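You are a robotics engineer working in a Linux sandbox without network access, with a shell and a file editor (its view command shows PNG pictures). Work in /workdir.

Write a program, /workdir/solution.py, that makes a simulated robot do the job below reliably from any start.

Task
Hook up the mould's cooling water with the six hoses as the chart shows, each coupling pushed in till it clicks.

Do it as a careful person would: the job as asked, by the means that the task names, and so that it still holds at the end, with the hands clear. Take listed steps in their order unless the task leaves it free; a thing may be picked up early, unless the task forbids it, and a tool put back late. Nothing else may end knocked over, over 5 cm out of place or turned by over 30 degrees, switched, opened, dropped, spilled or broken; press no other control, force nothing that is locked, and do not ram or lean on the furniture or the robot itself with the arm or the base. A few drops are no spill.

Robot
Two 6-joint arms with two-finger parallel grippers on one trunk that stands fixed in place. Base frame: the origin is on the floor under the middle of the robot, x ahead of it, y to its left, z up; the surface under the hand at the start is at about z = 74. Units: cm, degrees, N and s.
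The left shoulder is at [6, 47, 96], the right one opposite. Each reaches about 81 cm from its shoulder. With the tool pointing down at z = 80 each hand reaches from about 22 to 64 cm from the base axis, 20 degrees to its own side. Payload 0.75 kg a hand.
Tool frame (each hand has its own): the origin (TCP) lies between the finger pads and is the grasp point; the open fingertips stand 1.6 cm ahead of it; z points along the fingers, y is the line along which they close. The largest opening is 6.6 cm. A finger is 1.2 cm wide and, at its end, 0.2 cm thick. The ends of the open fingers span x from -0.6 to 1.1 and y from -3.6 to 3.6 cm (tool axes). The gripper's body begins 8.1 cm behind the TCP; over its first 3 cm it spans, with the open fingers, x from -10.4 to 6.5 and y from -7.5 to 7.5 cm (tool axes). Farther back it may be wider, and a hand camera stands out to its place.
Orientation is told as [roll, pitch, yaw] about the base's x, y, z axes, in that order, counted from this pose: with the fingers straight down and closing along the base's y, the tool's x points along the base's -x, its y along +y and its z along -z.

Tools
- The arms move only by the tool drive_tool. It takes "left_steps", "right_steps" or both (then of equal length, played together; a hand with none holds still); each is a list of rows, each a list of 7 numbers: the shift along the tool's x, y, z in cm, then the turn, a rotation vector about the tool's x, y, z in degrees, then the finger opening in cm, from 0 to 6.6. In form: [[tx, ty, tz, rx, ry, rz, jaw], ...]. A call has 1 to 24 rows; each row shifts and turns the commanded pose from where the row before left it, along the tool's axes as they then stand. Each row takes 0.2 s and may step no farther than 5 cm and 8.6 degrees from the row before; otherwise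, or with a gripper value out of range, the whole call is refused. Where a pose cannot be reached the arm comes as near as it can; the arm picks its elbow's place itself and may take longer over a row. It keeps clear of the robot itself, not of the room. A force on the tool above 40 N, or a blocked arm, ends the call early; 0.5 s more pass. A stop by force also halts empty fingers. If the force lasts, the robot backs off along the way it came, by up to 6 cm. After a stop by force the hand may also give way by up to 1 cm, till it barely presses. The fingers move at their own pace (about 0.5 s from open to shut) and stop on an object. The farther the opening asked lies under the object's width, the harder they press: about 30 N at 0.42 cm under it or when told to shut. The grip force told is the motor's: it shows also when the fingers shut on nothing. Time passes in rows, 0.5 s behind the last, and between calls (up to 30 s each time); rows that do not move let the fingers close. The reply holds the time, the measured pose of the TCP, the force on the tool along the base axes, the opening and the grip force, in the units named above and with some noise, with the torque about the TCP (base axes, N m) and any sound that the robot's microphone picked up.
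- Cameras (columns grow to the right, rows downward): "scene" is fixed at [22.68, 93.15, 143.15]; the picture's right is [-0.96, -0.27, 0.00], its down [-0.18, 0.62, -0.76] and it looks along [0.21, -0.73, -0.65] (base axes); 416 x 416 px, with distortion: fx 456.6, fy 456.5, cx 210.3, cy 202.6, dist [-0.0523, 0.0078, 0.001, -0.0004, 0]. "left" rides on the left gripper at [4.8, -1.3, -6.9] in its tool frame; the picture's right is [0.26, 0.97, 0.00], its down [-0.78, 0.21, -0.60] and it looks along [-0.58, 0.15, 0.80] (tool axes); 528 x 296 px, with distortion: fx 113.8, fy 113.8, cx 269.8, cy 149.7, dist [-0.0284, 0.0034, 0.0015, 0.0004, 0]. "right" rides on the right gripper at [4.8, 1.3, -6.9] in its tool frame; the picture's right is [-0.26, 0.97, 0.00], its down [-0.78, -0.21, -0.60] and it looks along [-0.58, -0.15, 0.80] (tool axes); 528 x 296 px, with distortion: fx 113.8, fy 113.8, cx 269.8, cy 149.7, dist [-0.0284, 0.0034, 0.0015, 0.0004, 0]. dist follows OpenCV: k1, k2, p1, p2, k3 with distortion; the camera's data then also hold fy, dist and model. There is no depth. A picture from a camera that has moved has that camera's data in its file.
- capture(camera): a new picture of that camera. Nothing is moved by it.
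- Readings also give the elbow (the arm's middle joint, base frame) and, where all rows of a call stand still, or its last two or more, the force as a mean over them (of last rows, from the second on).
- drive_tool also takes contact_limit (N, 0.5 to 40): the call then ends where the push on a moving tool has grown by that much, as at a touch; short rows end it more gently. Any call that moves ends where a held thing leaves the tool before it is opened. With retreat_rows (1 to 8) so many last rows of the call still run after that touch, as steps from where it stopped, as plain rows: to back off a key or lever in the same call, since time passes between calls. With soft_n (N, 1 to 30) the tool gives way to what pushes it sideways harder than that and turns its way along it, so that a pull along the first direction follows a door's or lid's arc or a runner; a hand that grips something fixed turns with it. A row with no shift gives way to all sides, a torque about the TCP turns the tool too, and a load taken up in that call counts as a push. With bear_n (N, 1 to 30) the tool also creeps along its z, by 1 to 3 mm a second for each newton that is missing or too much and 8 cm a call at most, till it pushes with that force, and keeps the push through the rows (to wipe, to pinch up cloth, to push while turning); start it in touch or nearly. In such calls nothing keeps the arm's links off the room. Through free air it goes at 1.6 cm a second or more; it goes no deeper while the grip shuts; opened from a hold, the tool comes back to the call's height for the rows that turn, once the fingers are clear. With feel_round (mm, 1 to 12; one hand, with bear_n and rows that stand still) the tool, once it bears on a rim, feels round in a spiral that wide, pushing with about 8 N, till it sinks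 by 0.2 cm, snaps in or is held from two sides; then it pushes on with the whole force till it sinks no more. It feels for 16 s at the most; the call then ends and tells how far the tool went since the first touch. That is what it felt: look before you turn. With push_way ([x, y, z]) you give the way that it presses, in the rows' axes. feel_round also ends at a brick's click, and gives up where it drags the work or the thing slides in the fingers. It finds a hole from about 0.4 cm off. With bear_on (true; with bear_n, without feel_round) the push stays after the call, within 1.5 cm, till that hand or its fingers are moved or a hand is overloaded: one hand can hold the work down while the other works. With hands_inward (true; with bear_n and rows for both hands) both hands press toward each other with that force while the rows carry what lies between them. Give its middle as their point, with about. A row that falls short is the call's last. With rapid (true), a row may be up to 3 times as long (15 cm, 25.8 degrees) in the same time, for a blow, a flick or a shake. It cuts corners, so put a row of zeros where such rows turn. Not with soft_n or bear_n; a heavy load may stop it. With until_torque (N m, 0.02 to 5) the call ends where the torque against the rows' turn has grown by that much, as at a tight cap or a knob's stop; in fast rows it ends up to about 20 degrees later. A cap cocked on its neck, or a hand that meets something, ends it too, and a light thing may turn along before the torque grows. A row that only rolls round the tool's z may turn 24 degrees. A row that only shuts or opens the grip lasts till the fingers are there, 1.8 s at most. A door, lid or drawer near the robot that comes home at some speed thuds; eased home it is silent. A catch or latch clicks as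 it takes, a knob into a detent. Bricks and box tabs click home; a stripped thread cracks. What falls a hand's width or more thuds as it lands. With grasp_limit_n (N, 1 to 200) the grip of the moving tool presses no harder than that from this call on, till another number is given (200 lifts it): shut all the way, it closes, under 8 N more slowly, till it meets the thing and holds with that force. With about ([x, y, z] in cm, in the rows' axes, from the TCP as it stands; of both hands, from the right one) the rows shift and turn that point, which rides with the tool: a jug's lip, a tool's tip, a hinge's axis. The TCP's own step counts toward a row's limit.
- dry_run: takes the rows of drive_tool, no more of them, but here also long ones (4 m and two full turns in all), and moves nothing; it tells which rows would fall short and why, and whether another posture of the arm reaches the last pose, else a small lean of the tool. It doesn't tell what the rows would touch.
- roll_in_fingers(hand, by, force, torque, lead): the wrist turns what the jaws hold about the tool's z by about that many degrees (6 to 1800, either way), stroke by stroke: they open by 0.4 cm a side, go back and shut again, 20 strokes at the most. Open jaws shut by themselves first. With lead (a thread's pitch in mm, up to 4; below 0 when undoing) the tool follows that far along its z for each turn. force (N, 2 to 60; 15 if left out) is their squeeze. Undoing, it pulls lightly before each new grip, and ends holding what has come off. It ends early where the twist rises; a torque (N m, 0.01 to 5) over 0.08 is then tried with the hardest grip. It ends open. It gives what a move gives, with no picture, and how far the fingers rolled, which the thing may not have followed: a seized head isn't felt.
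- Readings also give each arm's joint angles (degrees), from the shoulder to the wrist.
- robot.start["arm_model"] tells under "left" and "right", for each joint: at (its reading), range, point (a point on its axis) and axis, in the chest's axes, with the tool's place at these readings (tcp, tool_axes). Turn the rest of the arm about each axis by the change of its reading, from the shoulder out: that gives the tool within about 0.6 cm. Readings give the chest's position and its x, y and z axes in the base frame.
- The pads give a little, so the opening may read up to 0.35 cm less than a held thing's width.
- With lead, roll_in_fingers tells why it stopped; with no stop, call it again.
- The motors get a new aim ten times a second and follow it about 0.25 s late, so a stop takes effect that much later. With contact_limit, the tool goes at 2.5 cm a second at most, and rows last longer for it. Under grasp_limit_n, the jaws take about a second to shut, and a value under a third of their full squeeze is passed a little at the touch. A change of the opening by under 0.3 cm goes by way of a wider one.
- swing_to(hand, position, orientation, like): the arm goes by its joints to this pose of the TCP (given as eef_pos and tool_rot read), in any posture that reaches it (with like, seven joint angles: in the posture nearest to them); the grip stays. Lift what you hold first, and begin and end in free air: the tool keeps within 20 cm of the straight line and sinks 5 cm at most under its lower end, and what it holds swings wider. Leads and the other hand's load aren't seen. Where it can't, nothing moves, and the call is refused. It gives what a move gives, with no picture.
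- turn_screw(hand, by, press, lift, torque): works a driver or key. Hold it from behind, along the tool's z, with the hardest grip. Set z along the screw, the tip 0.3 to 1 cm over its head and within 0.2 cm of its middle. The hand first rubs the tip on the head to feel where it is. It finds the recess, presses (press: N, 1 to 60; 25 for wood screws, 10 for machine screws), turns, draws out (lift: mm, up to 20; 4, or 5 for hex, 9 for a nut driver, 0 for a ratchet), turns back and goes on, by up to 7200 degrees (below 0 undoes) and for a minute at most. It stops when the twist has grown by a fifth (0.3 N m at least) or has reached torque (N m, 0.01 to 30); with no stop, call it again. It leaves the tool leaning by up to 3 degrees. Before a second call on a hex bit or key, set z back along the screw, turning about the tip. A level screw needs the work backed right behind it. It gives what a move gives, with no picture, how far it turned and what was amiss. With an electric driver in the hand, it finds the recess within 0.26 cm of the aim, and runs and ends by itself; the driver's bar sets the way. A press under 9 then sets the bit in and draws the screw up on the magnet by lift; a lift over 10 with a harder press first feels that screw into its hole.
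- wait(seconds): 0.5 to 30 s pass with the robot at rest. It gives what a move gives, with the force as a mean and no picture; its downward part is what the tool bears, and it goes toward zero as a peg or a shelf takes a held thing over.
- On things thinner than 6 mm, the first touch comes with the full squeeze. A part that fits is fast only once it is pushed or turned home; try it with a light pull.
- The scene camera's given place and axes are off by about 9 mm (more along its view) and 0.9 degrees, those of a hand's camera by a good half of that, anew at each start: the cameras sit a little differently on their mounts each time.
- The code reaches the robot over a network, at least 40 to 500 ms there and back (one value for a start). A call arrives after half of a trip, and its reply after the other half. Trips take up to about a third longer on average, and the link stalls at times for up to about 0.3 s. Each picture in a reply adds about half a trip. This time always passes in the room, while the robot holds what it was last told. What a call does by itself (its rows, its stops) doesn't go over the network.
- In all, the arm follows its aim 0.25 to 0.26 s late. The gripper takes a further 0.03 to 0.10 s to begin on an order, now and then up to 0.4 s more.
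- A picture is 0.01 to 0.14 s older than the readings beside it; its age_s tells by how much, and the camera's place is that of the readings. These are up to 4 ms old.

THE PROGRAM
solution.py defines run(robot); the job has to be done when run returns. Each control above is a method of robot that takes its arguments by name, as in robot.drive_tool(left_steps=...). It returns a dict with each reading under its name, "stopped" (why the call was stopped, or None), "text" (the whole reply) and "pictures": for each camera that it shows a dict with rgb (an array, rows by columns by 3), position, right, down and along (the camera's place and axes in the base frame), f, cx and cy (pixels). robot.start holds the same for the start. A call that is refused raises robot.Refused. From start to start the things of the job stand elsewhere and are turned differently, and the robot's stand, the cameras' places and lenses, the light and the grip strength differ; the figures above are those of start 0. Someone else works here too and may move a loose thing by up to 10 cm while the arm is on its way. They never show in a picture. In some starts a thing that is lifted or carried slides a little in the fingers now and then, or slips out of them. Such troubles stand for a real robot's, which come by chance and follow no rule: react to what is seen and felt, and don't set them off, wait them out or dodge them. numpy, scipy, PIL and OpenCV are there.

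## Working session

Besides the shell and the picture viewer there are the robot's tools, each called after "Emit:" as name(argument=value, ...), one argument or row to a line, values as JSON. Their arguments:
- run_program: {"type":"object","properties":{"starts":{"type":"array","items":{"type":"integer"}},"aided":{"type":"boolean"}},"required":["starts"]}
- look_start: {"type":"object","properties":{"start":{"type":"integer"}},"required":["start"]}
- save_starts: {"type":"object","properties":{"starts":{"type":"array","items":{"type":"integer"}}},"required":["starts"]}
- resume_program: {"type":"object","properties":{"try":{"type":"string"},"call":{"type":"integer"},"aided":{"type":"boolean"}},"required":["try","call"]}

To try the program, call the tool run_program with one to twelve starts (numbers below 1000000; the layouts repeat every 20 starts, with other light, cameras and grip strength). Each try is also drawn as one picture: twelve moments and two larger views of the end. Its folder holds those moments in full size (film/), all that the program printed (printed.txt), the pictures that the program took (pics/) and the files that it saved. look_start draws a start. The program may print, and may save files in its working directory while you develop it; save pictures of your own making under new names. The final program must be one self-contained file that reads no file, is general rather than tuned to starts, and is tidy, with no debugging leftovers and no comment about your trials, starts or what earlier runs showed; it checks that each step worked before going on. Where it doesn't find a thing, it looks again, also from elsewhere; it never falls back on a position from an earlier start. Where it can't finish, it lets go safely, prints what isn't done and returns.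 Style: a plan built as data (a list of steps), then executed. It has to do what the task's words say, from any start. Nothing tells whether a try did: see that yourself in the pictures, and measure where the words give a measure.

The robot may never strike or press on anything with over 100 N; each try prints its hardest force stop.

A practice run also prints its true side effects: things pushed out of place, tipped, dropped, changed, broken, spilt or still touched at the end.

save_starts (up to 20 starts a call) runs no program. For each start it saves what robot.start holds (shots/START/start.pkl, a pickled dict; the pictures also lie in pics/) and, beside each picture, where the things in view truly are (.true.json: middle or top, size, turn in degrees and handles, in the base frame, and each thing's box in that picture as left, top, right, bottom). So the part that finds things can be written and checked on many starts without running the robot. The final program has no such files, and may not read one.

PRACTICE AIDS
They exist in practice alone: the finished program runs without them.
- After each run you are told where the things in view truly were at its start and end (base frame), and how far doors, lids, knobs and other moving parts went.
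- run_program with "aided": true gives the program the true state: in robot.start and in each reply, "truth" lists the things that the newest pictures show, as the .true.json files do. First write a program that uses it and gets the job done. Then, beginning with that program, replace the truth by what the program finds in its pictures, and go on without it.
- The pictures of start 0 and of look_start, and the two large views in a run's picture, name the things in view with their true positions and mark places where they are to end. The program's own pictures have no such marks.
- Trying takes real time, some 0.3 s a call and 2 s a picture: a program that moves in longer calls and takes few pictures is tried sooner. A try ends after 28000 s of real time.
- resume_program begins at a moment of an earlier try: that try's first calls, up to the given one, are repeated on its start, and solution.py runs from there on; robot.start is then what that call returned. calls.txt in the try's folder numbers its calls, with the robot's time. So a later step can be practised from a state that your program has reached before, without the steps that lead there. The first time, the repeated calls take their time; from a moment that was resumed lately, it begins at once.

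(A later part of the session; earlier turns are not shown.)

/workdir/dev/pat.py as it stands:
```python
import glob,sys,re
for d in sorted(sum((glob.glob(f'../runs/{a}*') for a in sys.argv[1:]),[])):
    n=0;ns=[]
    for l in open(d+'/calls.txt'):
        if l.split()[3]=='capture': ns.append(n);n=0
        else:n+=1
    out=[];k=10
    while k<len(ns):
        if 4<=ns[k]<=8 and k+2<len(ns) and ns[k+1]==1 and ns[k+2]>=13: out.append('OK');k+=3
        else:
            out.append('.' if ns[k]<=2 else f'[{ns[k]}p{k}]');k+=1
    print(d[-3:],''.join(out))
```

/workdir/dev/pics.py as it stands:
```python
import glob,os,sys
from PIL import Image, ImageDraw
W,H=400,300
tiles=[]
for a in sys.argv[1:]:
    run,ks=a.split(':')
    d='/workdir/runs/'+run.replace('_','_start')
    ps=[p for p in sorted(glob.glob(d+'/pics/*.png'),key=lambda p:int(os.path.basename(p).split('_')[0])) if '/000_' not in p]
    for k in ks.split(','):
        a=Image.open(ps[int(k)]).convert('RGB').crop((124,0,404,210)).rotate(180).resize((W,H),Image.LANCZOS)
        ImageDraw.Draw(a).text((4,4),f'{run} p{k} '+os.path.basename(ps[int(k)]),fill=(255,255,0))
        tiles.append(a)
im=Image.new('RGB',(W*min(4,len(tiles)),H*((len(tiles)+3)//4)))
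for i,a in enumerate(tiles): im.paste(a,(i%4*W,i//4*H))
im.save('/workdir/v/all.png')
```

Emit:
run_program(
  starts=[320,321,322,323,324,325,326,327,328,329],
)

```text
start 320: the program ran to its end; ended at 751 s after 431 calls; force stops 0; side effects: none; picture: runs/039_start320/film.png
truly, at the start (base frame, cm): black hose middle [46.5, 57.3, 74.6]; hose coupling middle [56.1, 57.3, 74.9], turned -112.0 degrees; hose coupling middle [53.4, 50.6, 74.9], turned -112.0 degrees; red hose middle [34.2, 38.8, 74.6]; hose coupling middle [44.5, 39.0, 74.9], turned -109.0 degrees; hose coupling middle [42.2, 32.2, 74.9], turned -109.0 degrees; blue hose middle [33.0, 19.2, 74.6]; hose coupling middle [45.4, 17.9, 74.9], turned -113.0 degrees; hose coupling middle [42.7, 11.3, 74.9], turned -113.0 degrees; blue hose middle [26.4, 3.1, 74.6]; hose coupling middle [38.8, 4.1, 74.9], turned -103.0 degrees; hose coupling middle [37.3, -3.0, 74.9], turned -102.0 degrees; red hose middle [29.7, -9.9, 74.6]; hose coupling middle [39.9, -8.3, 74.9], turned -102.0 degrees; hose coupling middle [38.4, -15.4, 74.9], turned -102.0 degrees; black hose middle [33.9, -29.3, 74.6]
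truly, at the end (base frame, cm): black hose middle [47.1, 37.4, 77.7]; hose coupling middle [56.4, 40.2, 78.2], turned -98.0 degrees; hose coupling middle [55.3, 32.1, 78.2], turned -99.0 degrees; red hose middle [43.2, 21.1, 77.5]; hose coupling middle [54.0, 23.4, 78.2], turned -98.0 degrees; hose coupling middle [51.4, 16.3, 78.2], turned -90.0 degrees; blue hose middle [41.6, 21.2, 77.0]; hose coupling middle [54.5, 27.5, 78.2], turned -96.0 degrees; hose coupling middle [51.4, 12.2, 78.2], turned -92.0 degrees; blue hose middle [40.8, 1.0, 76.8]; hose coupling middle [51.4, 7.9, 78.2], turned -89.0 degrees; hose coupling middle [52.8, -7.9, 78.1], turned -116.0 degrees; red hose middle [43.9, 0.4, 76.9]; hose coupling middle [51.4, 3.8, 78.2], turned -92.0 degrees; hose coupling middle [54.7, -4.3, 78.1], turned -111.0 degrees; black hose middle [41.0, -11.6, 77.6]
All six hoses are connected.

start 321: the program ran to its end; ended at 772 s after 504 calls; force stops 0; side effects: none; picture: runs/039_start321/film.png
truly, at the start (base frame, cm): black hose middle [44.6, 43.2, 74.6]; hose coupling middle [50.5, 50.7, 74.9], turned -60.0 degrees; hose coupling middle [54.1, 44.5, 74.9], turned -60.0 degrees; red hose middle [31.5, 18.7, 74.6]; hose coupling middle [40.1, 24.4, 74.9], turned -77.0 degrees; hose coupling middle [41.7, 17.3, 74.9], turned -77.0 degrees; blue hose middle [33.2, 2.7, 74.6]; hose coupling middle [42.6, 11.0, 74.9], turned -65.0 degrees; hose coupling middle [45.6, 4.5, 74.9], turned -65.0 degrees; blue hose middle [31.6, -2.0, 75.3]; hose coupling middle [42.8, -0.1, 75.0], turned 112.0 degrees; hose coupling middle [43.2, -3.0, 75.1], turned 72.0 degrees; red hose middle [38.7, -18.3, 74.6]; hose coupling middle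 [49.1, -18.7, 74.9], turned -114.0 degrees; hose coupling middle [46.0, -25.7, 74.9], turned -115.0 degrees; black hose middle [35.8, -37.7, 74.6]
truly, at the end (base frame, cm): black hose middle [40.5, 28.4, 77.7]; hose coupling middle [49.4, 32.3, 78.2], turned -91.0 degrees; hose coupling middle [49.3, 24.1, 78.2], turned -92.0 degrees; red hose middle [40.7, 10.2, 77.6]; hose coupling middle [49.1, 15.3, 78.2], turned -90.0 degrees; hose coupling middle [51.4, 6.3, 78.2], turned -90.0 degrees; blue hose middle [38.9, 10.2, 77.1]; hose coupling middle [49.1, 19.4, 78.2], turned -89.0 degrees; hose coupling middle [51.4, 2.2, 78.2], turned -92.0 degrees; blue hose middle [41.3, -12.3, 77.7]; hose coupling middle [53.7, -19.2, 78.2], turned 102.0 degrees; hose coupling middle [51.4, -2.2, 78.2], turned 93.0 degrees; red hose middle [42.5, -12.2, 77.6]; hose coupling middle [51.3, -6.4, 78.2], turned -87.0 degrees; hose coupling middle [52.6, -15.3, 78.2], turned -76.0 degrees; black hose middle [47.6, -30.2, 77.7]
All six hoses are connected.

start 322: the program ran to its end; ended at 955 s after 523 calls; force stops 0; side effects: none; picture: runs/039_start322/film.png
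truly, at the start (base frame, cm): black hose middle [35.3, 23.3, 74.6]; hose coupling middle [44.8, 24.1, 74.9], turned -108.0 degrees; hose coupling middle [42.6, 17.2, 74.9], turned -108.0 degrees; red hose middle [34.9, 3.0, 74.6]; hose coupling middle [41.7, 10.6, 74.9], turned -62.0 degrees; hose coupling middle [45.1, 4.3, 74.9], turned -62.0 degrees; blue hose middle [31.9, -10.8, 74.6]; hose coupling middle [43.3, -5.7, 74.9], turned -83.0 degrees; hose coupling middle [44.2, -12.9, 74.9], turned -83.0 degrees; blue hose middle [42.2, -16.1, 76.4]; hose coupling middle [53.7, -19.9, 74.9], turned -125.0 degrees; hose coupling middle [49.6, -25.7, 74.9], turned -125.0 degrees; red hose middle [30.3, -27.7, 74.6]; hose coupling middle [38.6, -21.7, 74.9], turned -75.0 degrees; hose coupling middle [40.5, -28.7, 74.9], turned -75.0 degrees; black hose middle [41.4, -39.0, 74.6]
truly, at the end (base frame, cm): black hose middle [48.0, 8.2, 77.8]; hose coupling middle [55.0, 15.0, 78.1], turned -71.0 degrees; hose coupling middle [57.6, 7.3, 78.3], turned -71.0 degrees; red hose middle [49.0, -4.7, 77.3]; hose coupling middle [60.4, -0.9, 78.1], turned -75.0 degrees; blue hose middle [46.4, -5.1, 76.6]; hose coupling middle [59.1, 3.0, 78.1], turned -73.0 degrees; hose coupling middle [56.4, -12.9, 78.2], turned -91.0 degrees; blue hose middle [45.8, -24.9, 78.8]; hose coupling middle [56.4, -17.2, 78.2], turned -89.0 degrees; hose coupling middle [58.0, -33.3, 78.1], turned -104.0 degrees; red hose middle [48.2, -25.3, 77.5]; hose coupling middle [59.0, -29.3, 78.2], turned -102.0 degrees; black hose middle [47.4, -39.8, 77.7]; hose coupling middle [57.0, -37.9, 78.2], turned -103.0 degrees; hose coupling middle [55.1, -45.8, 78.2], turned -103.0 degrees
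All six hoses are connected.

start 323: the program ran to its end; ended at 802 s after 450 calls; force stops 0; side effects: none; picture: runs/039_start323/film.png
truly, at the start (base frame, cm): black hose middle [42.5, 46.8, 74.6]; hose coupling middle [51.6, 49.6, 74.9], turned -96.0 degrees; hose coupling middle [51.0, 42.4, 74.9], turned -95.0 degrees; red hose middle [30.2, 17.5, 74.6]; hose coupling middle [39.4, 22.2, 74.9], turned -84.0 degrees; hose coupling middle [40.2, 15.0, 74.9], turned -84.0 degrees; blue hose middle [26.6, 8.5, 74.6]; hose coupling middle [38.9, 10.5, 74.9], turned -98.0 degrees; hose coupling middle [38.0, 3.4, 74.9], turned -98.0 degrees; blue hose middle [27.8, -3.0, 74.6]; hose coupling middle [40.3, -3.0, 74.9], turned -107.0 degrees; hose coupling middle [38.2, -9.9, 74.9], turned -107.0 degrees; red hose middle [36.9, -15.2, 74.6]; hose coupling middle [46.9, -12.6, 74.9], turned -96.0 degrees; hose coupling middle [46.1, -19.8, 74.9], turned -96.0 degrees; black hose middle [37.6, -35.0, 74.6]
truly, at the end (base frame, cm): black hose middle [40.8, 25.9, 77.7]; hose coupling middle [48.7, 31.6, 78.2], turned -79.0 degrees; hose coupling middle [50.2, 23.5, 78.2], turned -80.0 degrees; red hose middle [42.0, 10.0, 77.4]; hose coupling middle [51.8, 14.9, 78.1], turned -81.0 degrees; hose coupling middle [51.4, 6.3, 78.2], turned -89.0 degrees; blue hose middle [39.8, 9.7, 77.1]; hose coupling middle [51.1, 18.9, 78.2], turned -78.0 degrees; hose coupling middle [51.4, 2.2, 78.2], turned -91.0 degrees; blue hose middle [39.6, -10.5, 77.1]; hose coupling middle [51.4, -2.2, 78.2], turned -87.0 degrees; hose coupling middle [50.5, -19.5, 78.2], turned -93.0 degrees; red hose middle [41.4, -10.5, 77.4]; hose coupling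 middle [51.3, -6.3, 78.1], turned -90.0 degrees; hose coupling middle [50.6, -15.4, 78.2], turned -91.0 degrees; black hose middle [41.6, -28.2, 77.6]
All six hoses are connected.

start 324: the program ran to its end; ended at 679 s after 418 calls; force stops 0; side effects: none; picture: runs/039_start324/film.png
truly, at the start (base frame, cm): black hose middle [35.5, 23.4, 74.6]; hose coupling middle [42.7, 29.7, 74.9], turned -71.0 degrees; hose coupling middle [45.1, 23.0, 74.9], turned -70.0 degrees; red hose middle [41.6, 13.1, 74.6]; hose coupling middle [51.5, 15.8, 74.9], turned -96.0 degrees; hose coupling middle [50.8, 8.6, 74.9], turned -95.0 degrees; blue hose middle [31.9, 5.3, 74.6]; hose coupling middle [44.2, 3.0, 74.9], turned -117.0 degrees; hose coupling middle [40.9, -3.4, 74.9], turned -117.0 degrees; blue hose middle [34.0, -18.3, 74.6]; hose coupling middle [44.8, -12.0, 74.9], turned -77.0 degrees; hose coupling middle [46.4, -19.0, 74.9], turned -76.0 degrees; red hose middle [35.5, -32.2, 74.6]; hose coupling middle [43.9, -26.3, 74.9], turned -76.0 degrees; hose coupling middle [45.7, -33.3, 74.9], turned -76.0 degrees; black hose middle [34.9, -47.2, 74.6]
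truly, at the end (base frame, cm): black hose middle [46.6, 16.8, 77.7]; hose coupling middle [55.7, 20.3, 78.2], turned -93.0 degrees; hose coupling middle [55.2, 12.2, 78.2], turned -94.0 degrees; red hose middle [43.5, 1.1, 77.4]; hose coupling middle [54.7, 3.4, 78.2], turned -94.0 degrees; hose coupling middle [51.3, -3.7, 78.2], turned -91.0 degrees; blue hose middle [41.7, 1.0, 76.9]; hose coupling middle [54.9, 7.5, 78.1], turned -91.0 degrees; hose coupling middle [51.4, -7.8, 78.2], turned -92.0 degrees; blue hose middle [38.9, -18.5, 77.1]; hose coupling middle [51.4, -12.1, 78.2], turned -89.0 degrees; hose coupling middle [49.7, -26.1, 78.2], turned -92.0 degrees; red hose middle [40.9, -18.8, 77.5]; hose coupling middle [51.4, -16.3, 78.2], turned -91.0 degrees; hose coupling middle [49.7, -22.1, 78.2], turned -89.0 degrees; black hose middle [40.8, -34.9, 77.7]
All six hoses are connected.

start 325: the program ran to its end; ended at 701 s after 443 calls; force stops 0; side effects: none; picture: runs/039_start325/film.png
truly, at the start (base frame, cm): black hose middle [29.3, 29.6, 74.6]; hose coupling middle [37.5, 34.6, 74.9], turned -81.0 degrees; hose coupling middle [38.6, 27.5, 74.9], turned -81.0 degrees; red hose middle [28.3, 17.1, 74.6]; hose coupling middle [38.2, 20.2, 74.9], turned -93.0 degrees; hose coupling middle [37.8, 13.0, 74.9], turned -93.0 degrees; blue hose middle [27.0, -3.8, 74.9]; hose coupling middle [33.3, 6.7, 74.9], turned -47.0 degrees; hose coupling middle [36.8, 3.3, 74.9], turned -38.0 degrees; blue hose middle [31.1, -5.4, 75.3]; hose coupling middle [38.1, -15.2, 75.0], turned -160.0 degrees; hose coupling middle [35.6, -16.3, 74.9], turned -141.0 degrees; red hose middle [23.9, -32.5, 74.6]; hose coupling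 middle [30.7, -24.7, 74.9], turned -61.0 degrees; hose coupling middle [34.1, -31.0, 74.9], turned -61.0 degrees; black hose middle [35.0, -38.8, 74.6]
truly, at the end (base frame, cm): black hose middle [39.7, 24.6, 77.7]; hose coupling middle [49.0, 27.6, 78.2], turned -97.0 degrees; hose coupling middle [48.0, 19.5, 78.2], turned -98.0 degrees; red hose middle [37.1, 6.6, 77.6]; hose coupling middle [46.9, 10.7, 78.2], turned -96.0 degrees; hose coupling middle [46.4, 1.4, 78.2], turned -92.0 degrees; blue hose middle [35.6, 6.6, 76.9]; hose coupling middle [47.4, 14.8, 78.2], turned -94.0 degrees; hose coupling middle [46.4, -2.8, 78.2], turned -92.0 degrees; blue hose middle [36.2, -15.8, 77.0]; hose coupling middle [46.4, -7.2, 78.2], turned -88.0 degrees; hose coupling middle [49.0, -22.4, 78.1], turned -86.0 degrees; red hose middle [38.0, -15.8, 77.6]; hose coupling middle [46.4, -11.3, 78.2], turned -90.0 degrees; hose coupling middle [48.6, -18.3, 78.2], turned -84.0 degrees; black hose middle [41.1, -32.0, 77.7]
All six hoses are connected.

start 326: the program ran to its end; ended at 636 s after 410 calls; force stops 0; side effects: none; picture: runs/039_start326/film.png
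truly, at the start (base frame, cm): black hose middle [35.9, 41.2, 74.6]; hose coupling middle [45.4, 42.6, 74.9], turned -104.0 degrees; hose coupling middle [43.7, 35.6, 74.9], turned -104.0 degrees; red hose middle [33.3, 21.2, 74.6]; hose coupling middle [42.6, 25.7, 74.9], turned -85.0 degrees; hose coupling middle [43.3, 18.6, 74.9], turned -85.0 degrees; blue hose middle [26.3, 12.1, 74.6]; hose coupling middle [38.8, 11.6, 74.9], turned -109.0 degrees; hose coupling middle [36.4, 4.8, 74.9], turned -109.0 degrees; blue hose middle [30.5, -7.5, 74.6]; hose coupling middle [41.2, -1.0, 74.9], turned -76.0 degrees; hose coupling middle [43.0, -8.0, 74.9], turned -75.0 degrees; red hose middle [28.7, -20.0, 74.6]; hose coupling middle [38.9, -18.3, 74.9], turned -101.0 degrees; hose coupling middle [37.5, -25.4, 74.9], turned -101.0 degrees; black hose middle [26.0, -33.8, 74.6]
truly, at the end (base frame, cm): black hose middle [43.4, 27.0, 77.7]; hose coupling middle [51.9, 31.8, 78.2], turned -86.0 degrees; hose coupling middle [52.6, 23.6, 78.2], turned -86.0 degrees; red hose middle [42.8, 10.9, 77.5]; hose coupling middle [53.3, 14.9, 78.2], turned -86.0 degrees; hose coupling middle [51.4, 6.3, 78.2], turned -90.0 degrees; blue hose middle [40.7, 10.6, 77.0]; hose coupling middle [52.9, 18.9, 78.2], turned -83.0 degrees; hose coupling middle [51.4, 2.2, 78.2], turned -92.0 degrees; blue hose middle [39.6, -9.3, 77.0]; hose coupling middle [51.4, -2.2, 78.1], turned -87.0 degrees; hose coupling middle [50.6, -18.5, 78.2], turned -106.0 degrees; red hose middle [42.0, -9.4, 77.5]; hose coupling middle [51.4, -6.2, 78.2], turned -92.0 degrees; hose coupling middle [51.7, -14.5, 78.1], turned -104.0 degrees; black hose middle [39.8, -24.6, 77.6]
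All six hoses are connected.

start 327: the program ran to its end; ended at 708 s after 415 calls; force stops 0; side effects: none; picture: runs/039_start327/film.png
truly, at the start (base frame, cm): black hose middle [52.2, 34.9, 74.6]; hose coupling middle [59.6, 41.0, 74.9], turned -73.0 degrees; hose coupling middle [61.7, 34.2, 74.9], turned -72.0 degrees; red hose middle [37.1, 14.5, 74.6]; hose coupling middle [47.3, 16.0, 74.9], turned -102.0 degrees; hose coupling middle [45.8, 9.0, 74.9], turned -102.0 degrees; blue hose middle [32.1, -0.5, 74.6]; hose coupling middle [44.6, -0.2, 74.9], turned -106.0 degrees; hose coupling middle [42.6, -7.2, 74.9], turned -106.0 degrees; blue hose middle [34.4, -18.7, 74.6]; hose coupling middle [46.4, -15.3, 74.9], turned -91.0 degrees; hose coupling middle [46.3, -22.5, 74.9], turned -91.0 degrees; red hose middle [27.8, -30.1, 74.6]; hose coupling middle [36.2, -24.2, 74.9], turned -76.0 degrees; hose coupling middle [38.0, -31.2, 74.9], turned -76.0 degrees; black hose middle [34.7, -44.1, 74.6]
truly, at the end (base frame, cm): black hose middle [44.4, 17.0, 77.7]; hose coupling middle [53.6, 20.3, 78.2], turned -95.0 degrees; hose coupling middle [52.8, 12.2, 78.2], turned -96.0 degrees; red hose middle [44.8, -1.3, 77.4]; hose coupling middle [52.0, 3.3, 78.2], turned -94.0 degrees; hose coupling middle [56.4, -3.8, 78.2], turned -88.0 degrees; blue hose middle [43.0, -1.0, 77.0]; hose coupling middle [52.3, 7.4, 78.2], turned -93.0 degrees; hose coupling middle [56.4, -7.8, 78.2], turned -91.0 degrees; blue hose middle [42.9, -18.1, 76.8]; hose coupling middle [56.4, -12.2, 78.1], turned -89.0 degrees; hose coupling middle [52.2, -26.7, 78.2], turned -94.0 degrees; red hose middle [45.0, -17.9, 77.5]; hose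 coupling middle [56.4, -16.2, 78.2], turned -92.0 degrees; hose coupling middle [52.4, -22.6, 78.2], turned -92.0 degrees; black hose middle [43.1, -35.1, 77.7]
All six hoses are connected.

start 328: the program ran to its end; ended at 674 s after 416 calls; force stops 0; side effects: none; picture: runs/039_start328/film.png
truly, at the start (base frame, cm): black hose middle [46.5, 33.5, 74.6]; hose coupling middle [53.6, 39.8, 74.9], turned -71.0 degrees; hose coupling middle [56.0, 33.0, 74.9], turned -71.0 degrees; red hose middle [35.4, 21.4, 74.6]; hose coupling middle [45.4, 18.9, 74.9], turned -124.0 degrees; hose coupling middle [41.3, 13.0, 74.9], turned -124.0 degrees; blue hose middle [29.3, 5.2, 74.6]; hose coupling middle [41.7, 6.8, 74.9], turned -99.0 degrees; hose coupling middle [40.5, -0.3, 74.9], turned -99.0 degrees; blue hose middle [34.7, -9.4, 74.6]; hose coupling middle [46.7, -6.0, 74.9], turned -91.0 degrees; hose coupling middle [46.6, -13.2, 74.9], turned -91.0 degrees; red hose middle [35.7, -21.5, 74.6]; hose coupling middle [46.0, -20.9, 74.9], turned -107.0 degrees; hose coupling middle [43.9, -27.8, 74.9], turned -107.0 degrees; black hose middle [45.8, -50.8, 74.6]
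truly, at the end (base frame, cm): black hose middle [46.0, 22.0, 77.7]; hose coupling middle [54.7, 26.3, 78.2], turned -88.0 degrees; hose coupling middle [54.9, 18.1, 78.2], turned -89.0 degrees; red hose middle [46.1, 4.6, 77.7]; hose coupling middle [55.0, 9.3, 78.1], turned -89.0 degrees; hose coupling middle [56.3, 1.3, 78.2], turned -89.0 degrees; blue hose middle [44.2, 4.8, 77.0]; hose coupling middle [54.9, 13.4, 78.2], turned -87.0 degrees; hose coupling middle [56.4, -2.8, 78.2], turned -92.0 degrees; blue hose middle [43.4, -13.3, 77.0]; hose coupling middle [56.3, -7.2, 78.1], turned -88.0 degrees; hose coupling middle [53.6, -21.4, 78.2], turned -94.0 degrees; red hose middle [45.5, -13.3, 77.4]; hose coupling middle [56.4, -11.2, 78.2], turned -92.0 degrees; hose coupling middle [53.8, -17.3, 78.2], turned -91.0 degrees; black hose middle [44.5, -29.9, 77.6]
All six hoses are connected.

start 329: the program ran to its end; ended at 712 s after 397 calls; force stops 0; side effects: none; picture: runs/039_start329/film.png
truly, at the start (base frame, cm): black hose middle [36.8, 38.9, 74.6]; hose coupling middle [46.1, 41.2, 74.9], turned -98.0 degrees; hose coupling middle [45.1, 34.0, 74.9], turned -98.0 degrees; red hose middle [38.4, 26.6, 74.6]; hose coupling middle [48.6, 27.8, 74.9], turned -104.0 degrees; hose coupling middle [46.9, 20.8, 74.9], turned -104.0 degrees; blue hose middle [37.3, 15.6, 74.6]; hose coupling middle [49.6, 13.6, 74.9], turned -116.0 degrees; hose coupling middle [46.4, 7.1, 74.9], turned -116.0 degrees; blue hose middle [34.3, -6.0, 74.6]; hose coupling middle [45.9, -1.2, 74.9], turned -84.0 degrees; hose coupling middle [46.6, -8.4, 74.9], turned -84.0 degrees; red hose middle [34.0, -18.5, 74.6]; hose coupling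 middle [43.7, -14.8, 74.9], turned -90.0 degrees; hose coupling middle [43.7, -22.0, 74.9], turned -90.0 degrees; black hose middle [31.4, -32.7, 74.6]
truly, at the end (base frame, cm): black hose middle [46.1, 29.0, 77.7]; hose coupling middle [54.5, 34.0, 78.2], turned -83.0 degrees; hose coupling middle [55.4, 25.9, 78.2], turned -84.0 degrees; red hose middle [46.7, 13.7, 77.6]; hose coupling middle [56.3, 17.2, 78.2], turned -85.0 degrees; hose coupling middle [56.4, 11.2, 78.2], turned -88.0 degrees; blue hose middle [44.5, 13.5, 77.1]; hose coupling middle [55.8, 21.3, 78.2], turned -83.0 degrees; hose coupling middle [56.4, 7.1, 78.2], turned -91.0 degrees; blue hose middle [43.5, -5.4, 76.9]; hose coupling middle [56.4, 2.8, 78.1], turned -88.0 degrees; hose coupling middle [53.0, -14.4, 78.2], turned -86.0 degrees; red hose middle [45.0, -5.3, 77.6]; hose coupling middle [56.4, -1.4, 78.2], turned -88.0 degrees; hose coupling middle [52.5, -10.3, 78.2], turned -85.0 degrees; black hose middle [45.5, -24.3, 77.6]
All six hoses are connected.
```

Emit:
run_program(
  starts=[330,331,332,333,334,335,336,337,338,339],
)

```text
start 330: the program ran to its end; ended at 745 s after 435 calls; force stops 0; side effects: none; picture: runs/040_start330/film.png
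truly, at the start (base frame, cm): black hose middle [49.2, 34.7, 74.6]; hose coupling middle [58.7, 33.6, 74.9], turned -119.0 degrees; hose coupling middle [55.2, 27.3, 74.9], turned -119.0 degrees; red hose middle [38.9, 3.4, 74.6]; hose coupling middle [47.3, 9.4, 74.9], turned -76.0 degrees; hose coupling middle [49.1, 2.4, 74.9], turned -75.0 degrees; blue hose middle [38.0, -11.0, 74.6]; hose coupling middle [48.6, -4.5, 74.9], turned -75.0 degrees; hose coupling middle [50.4, -11.5, 74.9], turned -75.0 degrees; blue hose middle [33.1, -22.5, 74.6]; hose coupling middle [45.3, -20.1, 74.9], turned -96.0 degrees; hose coupling middle [44.6, -27.3, 74.9], turned -96.0 degrees; red hose middle [33.6, -41.6, 74.6]; hose coupling middle [40.8, -34.3, 74.9], turned -65.0 degrees; hose coupling middle [43.8, -40.8, 74.9], turned -65.0 degrees; black hose middle [34.6, -51.3, 74.6]
truly, at the end (base frame, cm): black hose middle [45.0, 11.6, 77.7]; hose coupling middle [53.5, 16.4, 78.1], turned -85.0 degrees; hose coupling middle [54.2, 8.3, 78.3], turned -86.0 degrees; red hose middle [46.1, -5.4, 77.5]; hose coupling middle [54.9, -0.5, 78.2], turned -86.0 degrees; hose coupling middle [56.4, -8.7, 78.2], turned -89.0 degrees; blue hose middle [44.0, -5.4, 77.0]; hose coupling middle [54.5, 3.6, 78.1], turned -82.0 degrees; hose coupling middle [56.4, -12.8, 78.2], turned -92.0 degrees; blue hose middle [44.7, -24.1, 77.0]; hose coupling middle [56.4, -17.1, 78.2], turned -89.0 degrees; hose coupling middle [56.0, -33.1, 78.2], turned -106.0 degrees; red hose middle [47.1, -24.5, 77.5]; hose coupling middle [56.4, -21.2, 78.2], turned -92.0 degrees; hose coupling middle [57.0, -29.2, 78.2], turned -103.0 degrees; black hose middle [45.1, -39.2, 77.6]
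All six hoses are connected.

start 331: the program ran to its end; ended at 860 s after 448 calls; force stops 2, the hardest at 46 N; side effects: none; picture: runs/040_start331/film.png
truly, at the start (base frame, cm): black hose middle [50.8, 39.5, 74.6]; hose coupling middle [60.3, 39.8, 74.9], turned -110.0 degrees; hose coupling middle [57.8, 33.0, 74.9], turned -110.0 degrees; red hose middle [34.3, 26.6, 74.6]; hose coupling middle [44.1, 29.6, 74.9], turned -94.0 degrees; hose coupling middle [43.7, 22.4, 74.9], turned -94.0 degrees; blue hose middle [32.6, 5.5, 74.6]; hose coupling middle [44.9, 3.0, 74.9], turned -118.0 degrees; hose coupling middle [41.5, -3.3, 74.9], turned -118.0 degrees; blue hose middle [39.8, -6.9, 75.6]; hose coupling middle [51.1, -2.6, 74.9], turned -86.0 degrees; hose coupling middle [51.9, -9.9, 75.0], turned -84.0 degrees; red hose middle [38.5, -22.4, 74.6]; hose coupling middle [48.8, -23.0, 74.9], turned -113.0 degrees; hose coupling middle [45.9, -29.6, 74.9], turned -113.0 degrees; black hose middle [29.0, -44.8, 74.6]
truly, at the end (base frame, cm): black hose middle [45.2, 24.2, 77.7]; hose coupling middle [54.7, 26.5, 78.2], turned -101.0 degrees; hose coupling middle [53.1, 18.5, 78.2], turned -102.0 degrees; red hose middle [44.6, 4.8, 77.6]; hose coupling middle [51.3, 9.8, 78.2], turned -99.0 degrees; hose coupling middle [56.4, 1.3, 78.2], turned -90.0 degrees; blue hose middle [43.0, 5.0, 77.2]; hose coupling middle [52.1, 13.8, 78.2], turned -98.0 degrees; hose coupling middle [56.4, -2.8, 78.2], turned -92.0 degrees; blue hose middle [45.6, -16.9, 78.9]; hose coupling middle [56.2, -7.2, 78.1], turned -86.0 degrees; hose coupling middle [57.3, -24.8, 78.2], turned -81.0 degrees; red hose middle [46.9,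 -16.7, 77.6]; hose coupling middle [56.4, -11.4, 78.2], turned -88.0 degrees; hose coupling middle [56.4, -20.7, 78.2], turned -79.0 degrees; black hose middle [50.6, -35.3, 77.6]
All six hoses are connected.

start 332: the program ran to its end; ended at 664 s after 425 calls; force stops 0; side effects: none; picture: runs/040_start332/film.png
truly, at the start (base frame, cm): black hose middle [46.3, 37.6, 74.6]; hose coupling middle [55.9, 37.4, 74.9], turned -113.0 degrees; hose coupling middle [53.1, 30.8, 74.9], turned -113.0 degrees; red hose middle [37.2, 8.8, 74.6]; hose coupling middle [45.2, 15.3, 74.9], turned -71.0 degrees; hose coupling middle [47.3, 8.9, 74.9], turned -69.0 degrees; blue hose middle [31.8, -0.2, 74.6]; hose coupling middle [43.7, -1.6, 74.9], turned -112.0 degrees; hose coupling middle [42.9, -4.7, 74.9], turned -96.0 degrees; blue hose middle [39.7, -19.8, 74.6]; hose coupling middle [51.4, -15.6, 74.9], turned -87.0 degrees; hose coupling middle [51.8, -22.8, 74.9], turned -87.0 degrees; red hose middle [38.0, -29.4, 74.6]; hose coupling middle [48.3, -29.0, 74.9], turned -108.0 degrees; hose coupling middle [46.0, -35.8, 74.9], turned -108.0 degrees; black hose middle [40.7, -47.6, 74.6]
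truly, at the end (base frame, cm): black hose middle [44.5, 16.8, 77.7]; hose coupling middle [53.3, 21.1, 78.2], turned -89.0 degrees; hose coupling middle [53.5, 12.9, 78.2], turned -89.0 degrees; red hose middle [45.5, -0.8, 77.7]; hose coupling middle [53.7, 4.1, 78.2], turned -88.0 degrees; hose coupling middle [56.4, -3.7, 78.2], turned -90.0 degrees; blue hose middle [43.5, -0.7, 77.0]; hose coupling middle [53.6, 8.2, 78.2], turned -86.0 degrees; hose coupling middle [56.4, -7.8, 78.2], turned -92.0 degrees; blue hose middle [44.9, -20.8, 77.0]; hose coupling middle [56.4, -12.2, 78.2], turned -88.0 degrees; hose coupling middle [56.1, -29.9, 78.2], turned -94.0 degrees; red hose middle [46.7, -20.9, 77.3]; hose coupling middle [56.4, -16.3, 78.1], turned -90.0 degrees; hose coupling middle [56.2, -25.8, 78.1], turned -92.0 degrees; black hose middle [47.1, -38.5, 77.6]
All six hoses are connected.

start 333: the program ran to its end; ended at 735 s after 435 calls; force stops 0; side effects: none; picture: runs/040_start333/film.png
truly, at the start (base frame, cm): black hose middle [45.1, 42.0, 74.6]; hose coupling middle [51.9, 48.7, 74.9], turned -68.0 degrees; hose coupling middle [54.7, 42.0, 74.9], turned -68.0 degrees; red hose middle [30.4, 23.7, 74.6]; hose coupling middle [40.1, 27.3, 74.9], turned -90.0 degrees; hose coupling middle [40.1, 20.1, 74.9], turned -89.0 degrees; blue hose middle [26.4, 5.9, 74.6]; hose coupling middle [38.5, 8.9, 74.9], turned -93.0 degrees; hose coupling middle [38.2, 1.7, 74.9], turned -93.0 degrees; blue hose middle [25.9, -9.0, 74.6]; hose coupling middle [36.9, -3.2, 74.9], turned -79.0 degrees; hose coupling middle [38.3, -10.2, 74.9], turned -79.0 degrees; red hose middle [29.0, -22.8, 74.6]; hose coupling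 middle [38.6, -19.1, 74.9], turned -89.0 degrees; hose coupling middle [38.8, -26.1, 74.9], turned -88.0 degrees; black hose middle [33.3, -36.2, 74.6]
truly, at the end (base frame, cm): black hose middle [42.7, 24.1, 77.6]; hose coupling middle [50.0, 30.6, 78.2], turned -73.0 degrees; hose coupling middle [52.4, 22.8, 78.2], turned -74.0 degrees; red hose middle [43.7, 10.5, 77.4]; hose coupling middle [54.9, 14.4, 78.2], turned -76.0 degrees; hose coupling middle [51.4, 6.3, 78.2], turned -89.0 degrees; blue hose middle [41.2, 9.9, 76.7]; hose coupling middle [53.7, 18.3, 78.1], turned -73.0 degrees; hose coupling middle [51.4, 2.2, 78.2], turned -91.0 degrees; blue hose middle [40.9, -8.2, 76.8]; hose coupling middle [51.4, -2.1, 78.2], turned -89.0 degrees; hose coupling middle [53.4, -15.8, 78.2], turned -113.0 degrees; red hose middle [43.9, -8.8, 77.0]; hose coupling middle [51.4, -6.2, 78.2], turned -93.0 degrees; hose coupling middle [54.9, -12.0, 78.1], turned -108.0 degrees; black hose middle [41.8, -20.2, 77.6]
All six hoses are connected.

start 334: the program ran to its end; ended at 839 s after 505 calls; force stops 0; side effects: none; picture: runs/040_start334/film.png
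truly, at the start (base frame, cm): black hose middle [47.7, 36.3, 74.6]; hose coupling middle [55.8, 41.4, 74.9], turned -80.0 degrees; hose coupling middle [57.1, 34.3, 74.9], turned -80.0 degrees; red hose middle [36.1, 15.9, 74.6]; hose coupling middle [45.1, 20.8, 74.9], turned -82.0 degrees; hose coupling middle [46.1, 13.7, 74.9], turned -82.0 degrees; blue hose middle [52.0, -2.1, 79.3]; hose coupling middle [52.7, 10.6, 75.2], turned -12.0 degrees; hose coupling middle [61.2, 6.5, 82.6], turned -32.0 degrees; blue hose middle [38.1, 4.8, 74.6]; hose coupling middle [50.5, 4.5, 74.9], turned -109.0 degrees; hose coupling middle [48.3, -2.7, 74.9], turned -110.0 degrees; red hose middle [33.0, -23.6, 74.6]; hose coupling middle [43.2, -25.1, 74.9], turned -119.0 degrees; hose coupling middle [39.7, -31.4, 74.9], turned -119.0 degrees; black hose middle [38.1, -42.0, 74.6]
truly, at the end (base frame, cm): black hose middle [43.8, 22.3, 77.7]; hose coupling middle [52.2, 27.1, 78.2], turned -85.0 degrees; hose coupling middle [52.9, 18.9, 78.2], turned -85.0 degrees; red hose middle [45.5, 4.6, 77.5]; hose coupling middle [53.7, 10.1, 78.2], turned -85.0 degrees; hose coupling middle [56.4, 1.3, 78.2], turned -90.0 degrees; blue hose middle [43.5, 4.6, 77.3]; hose coupling middle [53.3, 14.2, 78.2], turned -83.0 degrees; hose coupling middle [56.3, -2.8, 78.2], turned -94.0 degrees; blue hose middle [43.3, -13.6, 77.1]; hose coupling middle [56.4, -7.1, 78.2], turned -89.0 degrees; hose coupling middle [53.0, -23.1, 78.2], turned -100.0 degrees; red hose middle [45.5, -13.8, 77.5]; hose coupling middle [56.4, -11.3, 78.2], turned -91.0 degrees; hose coupling middle [53.6, -19.1, 78.2], turned -98.0 degrees; black hose middle [43.0, -30.7, 77.7]
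All six hoses are connected.

start 335: the program ran to its end; ended at 693 s after 430 calls; force stops 0; side effects: none; picture: runs/040_start335/film.png
truly, at the start (base frame, cm): black hose middle [32.2, 37.6, 74.6]; hose coupling middle [41.6, 38.9, 74.9], turned -104.0 degrees; hose coupling middle [39.9, 31.9, 74.9], turned -104.0 degrees; red hose middle [30.1, 25.0, 74.6]; hose coupling middle [40.4, 24.8, 74.9], turned -112.0 degrees; hose coupling middle [37.8, 18.1, 74.9], turned -112.0 degrees; blue hose middle [31.6, 5.3, 74.6]; hose coupling middle [43.8, 7.8, 74.9], turned -95.0 degrees; hose coupling middle [43.2, 0.7, 74.9], turned -95.0 degrees; blue hose middle [25.8, -2.7, 74.6]; hose coupling middle [38.2, -4.3, 74.9], turned -114.0 degrees; hose coupling middle [35.3, -10.8, 74.9], turned -114.0 degrees; red hose middle [32.1, -21.1, 74.6]; hose coupling middle [41.7, -17.2, 74.9], turned -88.0 degrees; hose coupling middle [41.9, -24.4, 74.9], turned -88.0 degrees; black hose middle [29.4, -42.3, 74.6]
truly, at the end (base frame, cm): black hose middle [38.9, 23.9, 77.7]; hose coupling middle [46.3, 30.4, 78.2], turned -74.0 degrees; hose coupling middle [48.6, 22.5, 78.2], turned -74.0 degrees; red hose middle [41.7, 9.0, 77.5]; hose coupling middle [51.0, 14.1, 78.2], turned -75.0 degrees; hose coupling middle [51.4, 6.2, 78.2], turned -88.0 degrees; blue hose middle [39.2, 8.6, 77.1]; hose coupling middle [49.9, 18.0, 78.1], turned -73.0 degrees; hose coupling middle [51.4, 2.1, 78.2], turned -91.0 degrees; blue hose middle [39.1, -9.8, 77.1]; hose coupling middle [51.4, -2.2, 78.2], turned -88.0 degrees; hose coupling middle [49.7, -17.9, 78.2], turned -86.0 degrees; red hose middle [40.7, -9.9, 77.5]; hose coupling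 middle [51.4, -6.3, 78.2], turned -89.0 degrees; hose coupling middle [49.2, -13.8, 78.2], turned -84.0 degrees; black hose middle [41.9, -27.6, 77.6]
All six hoses are connected.

start 336: the program ran to its end; ended at 744 s after 453 calls; force stops 0; side effects: none; picture: runs/040_start336/film.png
truly, at the start (base frame, cm): black hose middle [52.6, 35.6, 74.6]; hose coupling middle [62.1, 34.2, 74.9], turned -120.0 degrees; hose coupling middle [58.5, 28.0, 74.9], turned -120.0 degrees; red hose middle [33.1, 4.8, 74.6]; hose coupling middle [42.2, 9.0, 74.9], turned -85.0 degrees; hose coupling middle [42.9, 3.8, 74.9], turned -75.0 degrees; blue hose middle [32.3, -15.1, 75.2]; hose coupling middle [43.5, -12.3, 75.2], turned 117.0 degrees; hose coupling middle [43.7, -15.2, 75.0], turned 77.0 degrees; blue hose middle [41.6, -20.8, 74.6]; hose coupling middle [53.7, -17.6, 74.9], turned -92.0 degrees; hose coupling middle [53.4, -24.8, 74.9], turned -92.0 degrees; red hose middle [31.7, -30.5, 74.6]; hose coupling middle [41.8, -28.6, 74.9], turned -100.0 degrees; hose coupling middle [40.5, -35.7, 74.9], turned -100.0 degrees; black hose middle [35.7, -51.5, 74.6]
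truly, at the end (base frame, cm): black hose middle [44.7, 11.7, 77.7]; hose coupling middle [52.8, 17.2, 78.1], turned -81.0 degrees; hose coupling middle [54.1, 9.2, 78.2], turned -82.0 degrees; red hose middle [46.4, -4.9, 77.6]; hose coupling middle [55.5, 0.4, 78.2], turned -81.0 degrees; hose coupling middle [56.4, -8.7, 78.2], turned -90.0 degrees; blue hose middle [44.2, -5.2, 77.8]; hose coupling middle [56.4, -12.8, 78.2], turned 88.0 degrees; hose coupling middle [54.8, 4.5, 78.2], turned 102.0 degrees; blue hose middle [45.9, -24.4, 77.0]; hose coupling middle [56.4, -17.1, 78.2], turned -89.0 degrees; hose coupling middle [58.0, -33.4, 78.2], turned -116.0 degrees; red hose middle [48.8, -25.1, 77.2]; hose coupling middle [56.4, -21.2, 78.2], turned -92.0 degrees; hose coupling middle [59.8, -29.7, 78.1], turned -113.0 degrees; black hose middle [46.2, -37.2, 77.6]
All six hoses are connected.

start 337: the program ran to its end; ended at 880 s after 512 calls; force stops 0; side effects: none; picture: runs/040_start337/film.png
truly, at the start (base frame, cm): black hose middle [31.1, 25.7, 74.6]; hose coupling middle [37.0, 33.3, 74.9], turned -60.0 degrees; hose coupling middle [40.6, 27.0, 74.9], turned -60.0 degrees; red hose middle [30.3, 11.5, 75.1]; hose coupling middle [38.6, 16.7, 75.0], turned -78.0 degrees; hose coupling middle [39.9, 13.4, 74.9], turned -60.0 degrees; blue hose middle [26.3, 6.9, 74.8]; hose coupling middle [38.1, 4.6, 75.0], turned -117.0 degrees; hose coupling middle [36.6, 0.4, 74.9], turned -106.0 degrees; blue hose middle [30.7, -15.5, 74.6]; hose coupling middle [39.2, -6.4, 74.9], turned -60.0 degrees; hose coupling middle [42.8, -12.6, 74.9], turned -60.0 degrees; red hose middle [40.6, -26.4, 75.2]; hose coupling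 middle [49.8, -22.2, 74.9], turned -87.0 degrees; hose coupling middle [50.3, -29.4, 75.0], turned -85.0 degrees; black hose middle [26.1, -29.2, 74.6]
truly, at the end (base frame, cm): black hose middle [40.2, 15.9, 77.7]; hose coupling middle [47.2, 22.7, 78.2], turned -70.0 degrees; hose coupling middle [49.9, 15.0, 78.2], turned -71.0 degrees; red hose middle [42.5, 3.3, 78.0]; hose coupling middle [51.4, 1.2, 78.2], turned 93.0 degrees; hose coupling middle [52.7, 6.8, 78.1], turned 105.0 degrees; blue hose middle [39.9, 2.6, 76.8]; hose coupling middle [51.4, 10.6, 78.1], turned -71.0 degrees; hose coupling middle [51.4, -2.9, 78.2], turned -90.0 degrees; blue hose middle [41.9, -15.9, 76.8]; hose coupling middle [51.3, -7.2, 78.1], turned -87.0 degrees; hose coupling middle [55.2, -22.5, 78.1], turned -94.0 degrees; red hose middle [44.1, -15.9, 78.5]; hose coupling middle [51.4, -11.3, 78.2], turned -90.0 degrees; hose coupling middle [55.4, -18.5, 78.2], turned -91.0 degrees; black hose middle [46.0, -30.9, 77.8]
All six hoses are connected.

start 338: the program ran to its end; ended at 782 s after 428 calls; force stops 0; side effects: none; picture: runs/040_start338/film.png
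truly, at the start (base frame, cm): black hose middle [52.2, 50.5, 74.6]; hose coupling middle [61.6, 48.7, 74.9], turned -123.0 degrees; hose coupling middle [57.7, 42.6, 74.9], turned -123.0 degrees; red hose middle [32.9, 28.6, 74.6]; hose coupling middle [42.5, 32.4, 74.9], turned -89.0 degrees; hose coupling middle [42.6, 25.2, 74.9], turned -89.0 degrees; blue hose middle [31.1, 14.1, 74.6]; hose coupling middle [43.5, 15.0, 74.9], turned -103.0 degrees; hose coupling middle [41.9, 7.9, 74.9], turned -103.0 degrees; blue hose middle [33.8, 2.2, 74.6]; hose coupling middle [46.2, 1.6, 74.9], turned -110.0 degrees; hose coupling middle [43.8, -5.2, 74.9], turned -110.0 degrees; red hose middle [39.8, -13.5, 74.6]; hose coupling middle [50.1, -13.5, 74.9], turned -111.0 degrees; hose coupling middle [47.6, -20.2, 74.9], turned -111.0 degrees; black hose middle [30.3, -26.4, 74.6]
truly, at the end (base frame, cm): black hose middle [44.8, 33.0, 77.6]; hose coupling middle [54.2, 35.9, 78.2], turned -97.0 degrees; hose coupling middle [53.1, 27.8, 78.2], turned -98.0 degrees; red hose middle [44.8, 14.3, 77.5]; hose coupling middle [51.9, 19.1, 78.2], turned -97.0 degrees; hose coupling middle [56.4, 11.3, 78.2], turned -89.0 degrees; blue hose middle [43.1, 14.5, 77.1]; hose coupling middle [52.4, 23.1, 78.2], turned -95.0 degrees; hose coupling middle [56.4, 7.2, 78.2], turned -92.0 degrees; blue hose middle [44.0, -4.3, 76.8]; hose coupling middle [56.4, 2.8, 78.1], turned -88.0 degrees; hose coupling middle [54.6, -13.0, 78.2], turned -97.0 degrees; red hose middle [46.1, -4.1, 77.6]; hose coupling middle [56.4, -1.2, 78.2], turned -92.0 degrees; hose coupling middle [55.0, -8.9, 78.1], turned -94.0 degrees; black hose middle [45.2, -21.0, 77.7]
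All six hoses are connected.

start 339: the program ran to its end; ended at 858 s after 513 calls; force stops 0; side effects: none; picture: runs/040_start339/film.png
truly, at the start (base frame, cm): black hose middle [42.8, 31.9, 74.6]; hose coupling middle [52.3, 33.3, 74.9], turned -104.0 degrees; hose coupling middle [50.6, 26.3, 74.9], turned -104.0 degrees; red hose middle [30.9, 2.5, 74.6]; hose coupling middle [40.6, 6.1, 74.9], turned -90.0 degrees; hose coupling middle [40.6, -1.1, 74.9], turned -90.0 degrees; blue hose middle [34.5, -10.6, 74.6]; hose coupling middle [46.6, -7.6, 74.9], turned -93.0 degrees; hose coupling middle [46.3, -14.8, 74.9], turned -93.0 degrees; blue hose middle [33.3, -19.7, 77.1]; hose coupling middle [44.7, -18.5, 75.0], turned 111.0 degrees; hose coupling middle [44.9, -20.3, 75.4], turned 18.0 degrees; red hose middle [24.6, -25.5, 74.6]; hose coupling middle [34.1, -21.5, 74.9], turned -89.0 degrees; hose coupling middle [34.3, -29.1, 74.9], turned -90.0 degrees; black hose middle [32.5, -47.7, 74.6]
truly, at the end (base frame, cm): black hose middle [40.8, 9.1, 77.8]; hose coupling middle [48.7, 14.7, 78.1], turned -80.0 degrees; hose coupling middle [50.2, 6.7, 78.3], turned -80.0 degrees; red hose middle [42.0, -5.8, 77.5]; hose coupling middle [51.8, -1.9, 78.1], turned -81.0 degrees; hose coupling middle [51.4, -8.7, 78.2], turned -90.0 degrees; blue hose middle [39.7, -6.2, 77.0]; hose coupling middle [51.1, 2.1, 78.1], turned -78.0 degrees; hose coupling middle [51.4, -12.8, 78.2], turned -91.0 degrees; blue hose middle [41.4, -23.3, 77.6]; hose coupling middle [54.4, -30.4, 78.2], turned 66.0 degrees; hose coupling middle [51.4, -17.1, 78.2], turned 90.0 degrees; red hose middle [44.6, -24.2, 77.0]; hose coupling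 middle [51.4, -21.2, 78.2], turned -91.0 degrees; hose coupling middle [56.1, -26.7, 78.1], turned -110.0 degrees; black hose middle [42.7, -34.5, 77.6]
All six hoses are connected.
```

```bash
cd /workdir/dev; python3 pat.py 039 040; cat depth.py
```

```text
320 ...OK...OK..OK..OK...[7p35]....OK..OK..OK..OK......[4p64].[10p66].[9p68].[16p70]..OK...OK..OK..
321 ...[7p13]...[8p17]...[8p21]..OK[12p27]..OK...OK...OK...[8p48]....[5p53].[9p55].[8p57].[9p59][4p60]..OK..OK...OK..OK...OK..OK..OK....OK..
322 ......[10p16]...OK..OK.....[8p33].....[9p39]..OK...OK....[8p55].....[8p61].........OK...OK...OK..OK........[8p99]..OK..OK..OK..OK..
323 ...[7p13]....[8p18]....OK..OK...OK..OK...[7p45]...OK..OK...OK..OK..OK..OK......[4p84].[9p86].[11p88].[14p90]..OK..
324 ....[8p14]...OK..OK...OK..OK..[7p39]...OK..OK...OK..OK......OK..OK..OK..OK..
325 .....[8p15]....[8p20].......OK..OK...OK..OK...[8p50].......OK..OK...OK..OK..OK..OK..OK..OK..
326 ...[9p13]...OK..OK...OK..OK..[7p38]....OK..OK...OK..OK..OK..OK..OK..OK..
327 .....[7p15]...OK..OK...OK..OK..[8p40]...OK..OK...OK..OK..OK..OK...OK..OK..
328 ...[7p13]...OK..OK...OK..OK...[7p39]....OK..OK...OK..OK...OK..OK..OK...OK..
329 ...[7p13]...OK..OK..OK..OK..[8p37]...OK..OK...OK..OK..OK..OK..OK..OK..
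330 ...[7p13]...OK..OK...[7p28]..[8p31][4p32]..OK..OK...[7p46]....OK..OK...OK..OK..OK..OK...OK..OK..
331 ...[10p13]...OK..OK..OK..[4p32].OK....[7p41].....OK[12p50]..OK...OK..OK..OK...OK...OK..OK..
332 .....[7p15]...[8p19]..OK...OK...OK..OK..[8p44]...OK..OK...OK..OK..OK..OK...OK..OK..
333 ....[8p14]...OK..OK....[8p30]....OK..OK..[7p45]...OK..OK...OK..OK...[7p71]..OK..OK..OK..OK..
334 ...[8p13]...[9p17]..[8p20].......[10p28]...[8p32]..OK..OK...OK..OK...[8p57]....[8p62]..OK..OK...OK..OK...OK..OK..OK..OK..
335 ...[8p13]...[5p17].[10p19].[16p21]..OK...OK..OK....[8p42]....OK..OK...OK..OK..OK..OK..OK..OK..
336 ....[7p14]....[8p19]...[8p23]..OK..OK...[8p37]..OK..OK...[9p51]....OK..OK...OK..OK..OK..OK...OK..OK..
337 ...[8p13]....[8p18].....[7p24]..[8p27]..OK..OK....[8p42]....OK..OK...[8p58]......[8p65]....OK..OK...OK..OK...OK..OK......OK..OK..
338 .....[8p15].........OK..OK...OK..OK..[8p46]...OK..OK...OK..OK...OK..OK..OK..OK..
339 .......[9p17]....OK..OK...[8p33].....[8p39]....[9p44]..OK..OK...[8p58]....[8p63]..OK..OK[13p74]...OK....OK...OK..OK..OK..OK..
import glob,re,sys,numpy as np,collections
nums=lambda s:[float(x) for x in re.findall(r'-?\d+\.?\d*',s)]
R=collections.defaultdict(list)
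for f in sorted(sum([glob.glob(f'../runs/{a}_start*/notes.txt') for a in sys.argv[1:]],[])):
    cur=None
    for l in open(f):
        rest=l.rstrip().split(' ',3)[3];w=rest.split()
        if w[0]=='===': cur=dict(run=f.split('/')[2].replace('start',''),port=w[2])
        elif cur is None: continue
        elif w[0]=='grasp' and 'spot' in w: cur.update(p=int(w[2]),r=abs(int(w[3])),s=float(w[5]))
        elif w[0]=='down': cur['down']=nums(rest)[2]
        elif w[0]=='held' and 'z' not in cur:
            n=nums(rest);a=np.radians(n[4]);cur['z']=n[2]+(n[0]-.3)*np.tan(a)
            if n[5]>.45 and cur['s']>-2: R[cur['r']].append(cur)
        elif 'held thing left' in rest and 'z' in cur: cur['slip']=1
        elif w[0]=='regrip': cur['rg']=1
for r in sorted(R):
    z=np.array([c['z'] for c in R[r]]);print(r,len(z),'z',np.percentile(z,[10,50,90,100]).round(2),'down',np.median([c['down'] for c in R[r]]),'slips',[(round(c['z'],2),c['run'],c['port']) for c in R[r] if 'slip' in c].__repr__().replace('np.float64',''),'rg',sum('rg' in c for c in R[r]))
```

```bash
cd /workdir/dev; python3 pics.py 040_331:46,47,48,49,50,55,-2,-3; awk '/capture/{k++; if(k>=47&&k<=52) printf "p%d: %s\n", k-1, $0}' ../runs/040_start331/calls.txt; tail -2 ../runs/040_start331/calls.txt; python3 - <<'E'
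# true depth of manifold couplings after release, in aided runs
import glob,re,numpy as np,collections
nums=lambda s:[float(x) for x in re.findall(r'-?\d+\.?\d*',s)]
before=[];after=[]
for f in sorted(glob.glob('../runs/02[678]_*/notes.txt')+glob.glob('../runs/034_*/notes.txt')):
    port=None
    for l in open(f):
        rest=l.rstrip().split(' ',3)[3];w=rest.split()
        if w[0]=='===': port=int(w[2]) if w[1]=='plug' else None
        elif port in(4,5,6,7) and w[0] in('push','released') and 'TIP' in rest:
            x=nums(rest.split('TIP')[1])[0];d=(x-3+1)%5-1
            if w[0]=='released': after.append(round(d,1))
            elif 'False' in rest and int(w[1])>=19: before.append(round(d,1))
print('unclicked',sorted(collections.Counter(before).items()));print('released',sorted(collections.Counter(after).items()))
E
```

```text
p46: 196 411.9 s capture
p47: 203 428.5 s capture
p48: 205 432.1 s capture
p49: 222 458.4 s capture
p50: 235 478.4 s capture
p51: 237 483.5 s capture
447 855.0 s capture
448 859.7 s drive_tool
unclicked [(-0.3, 1), (-0.2, 1), (-0.1, 7), (0.0, 7), (0.1, 1), (0.2, 1), (0.4, 1), (0.8, 9), (0.9, 53), (1.0, 111), (1.1, 18), (1.2, 38)]
released [(0.4, 12), (0.7, 1), (1.3, 6), (1.4, 158)]
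```

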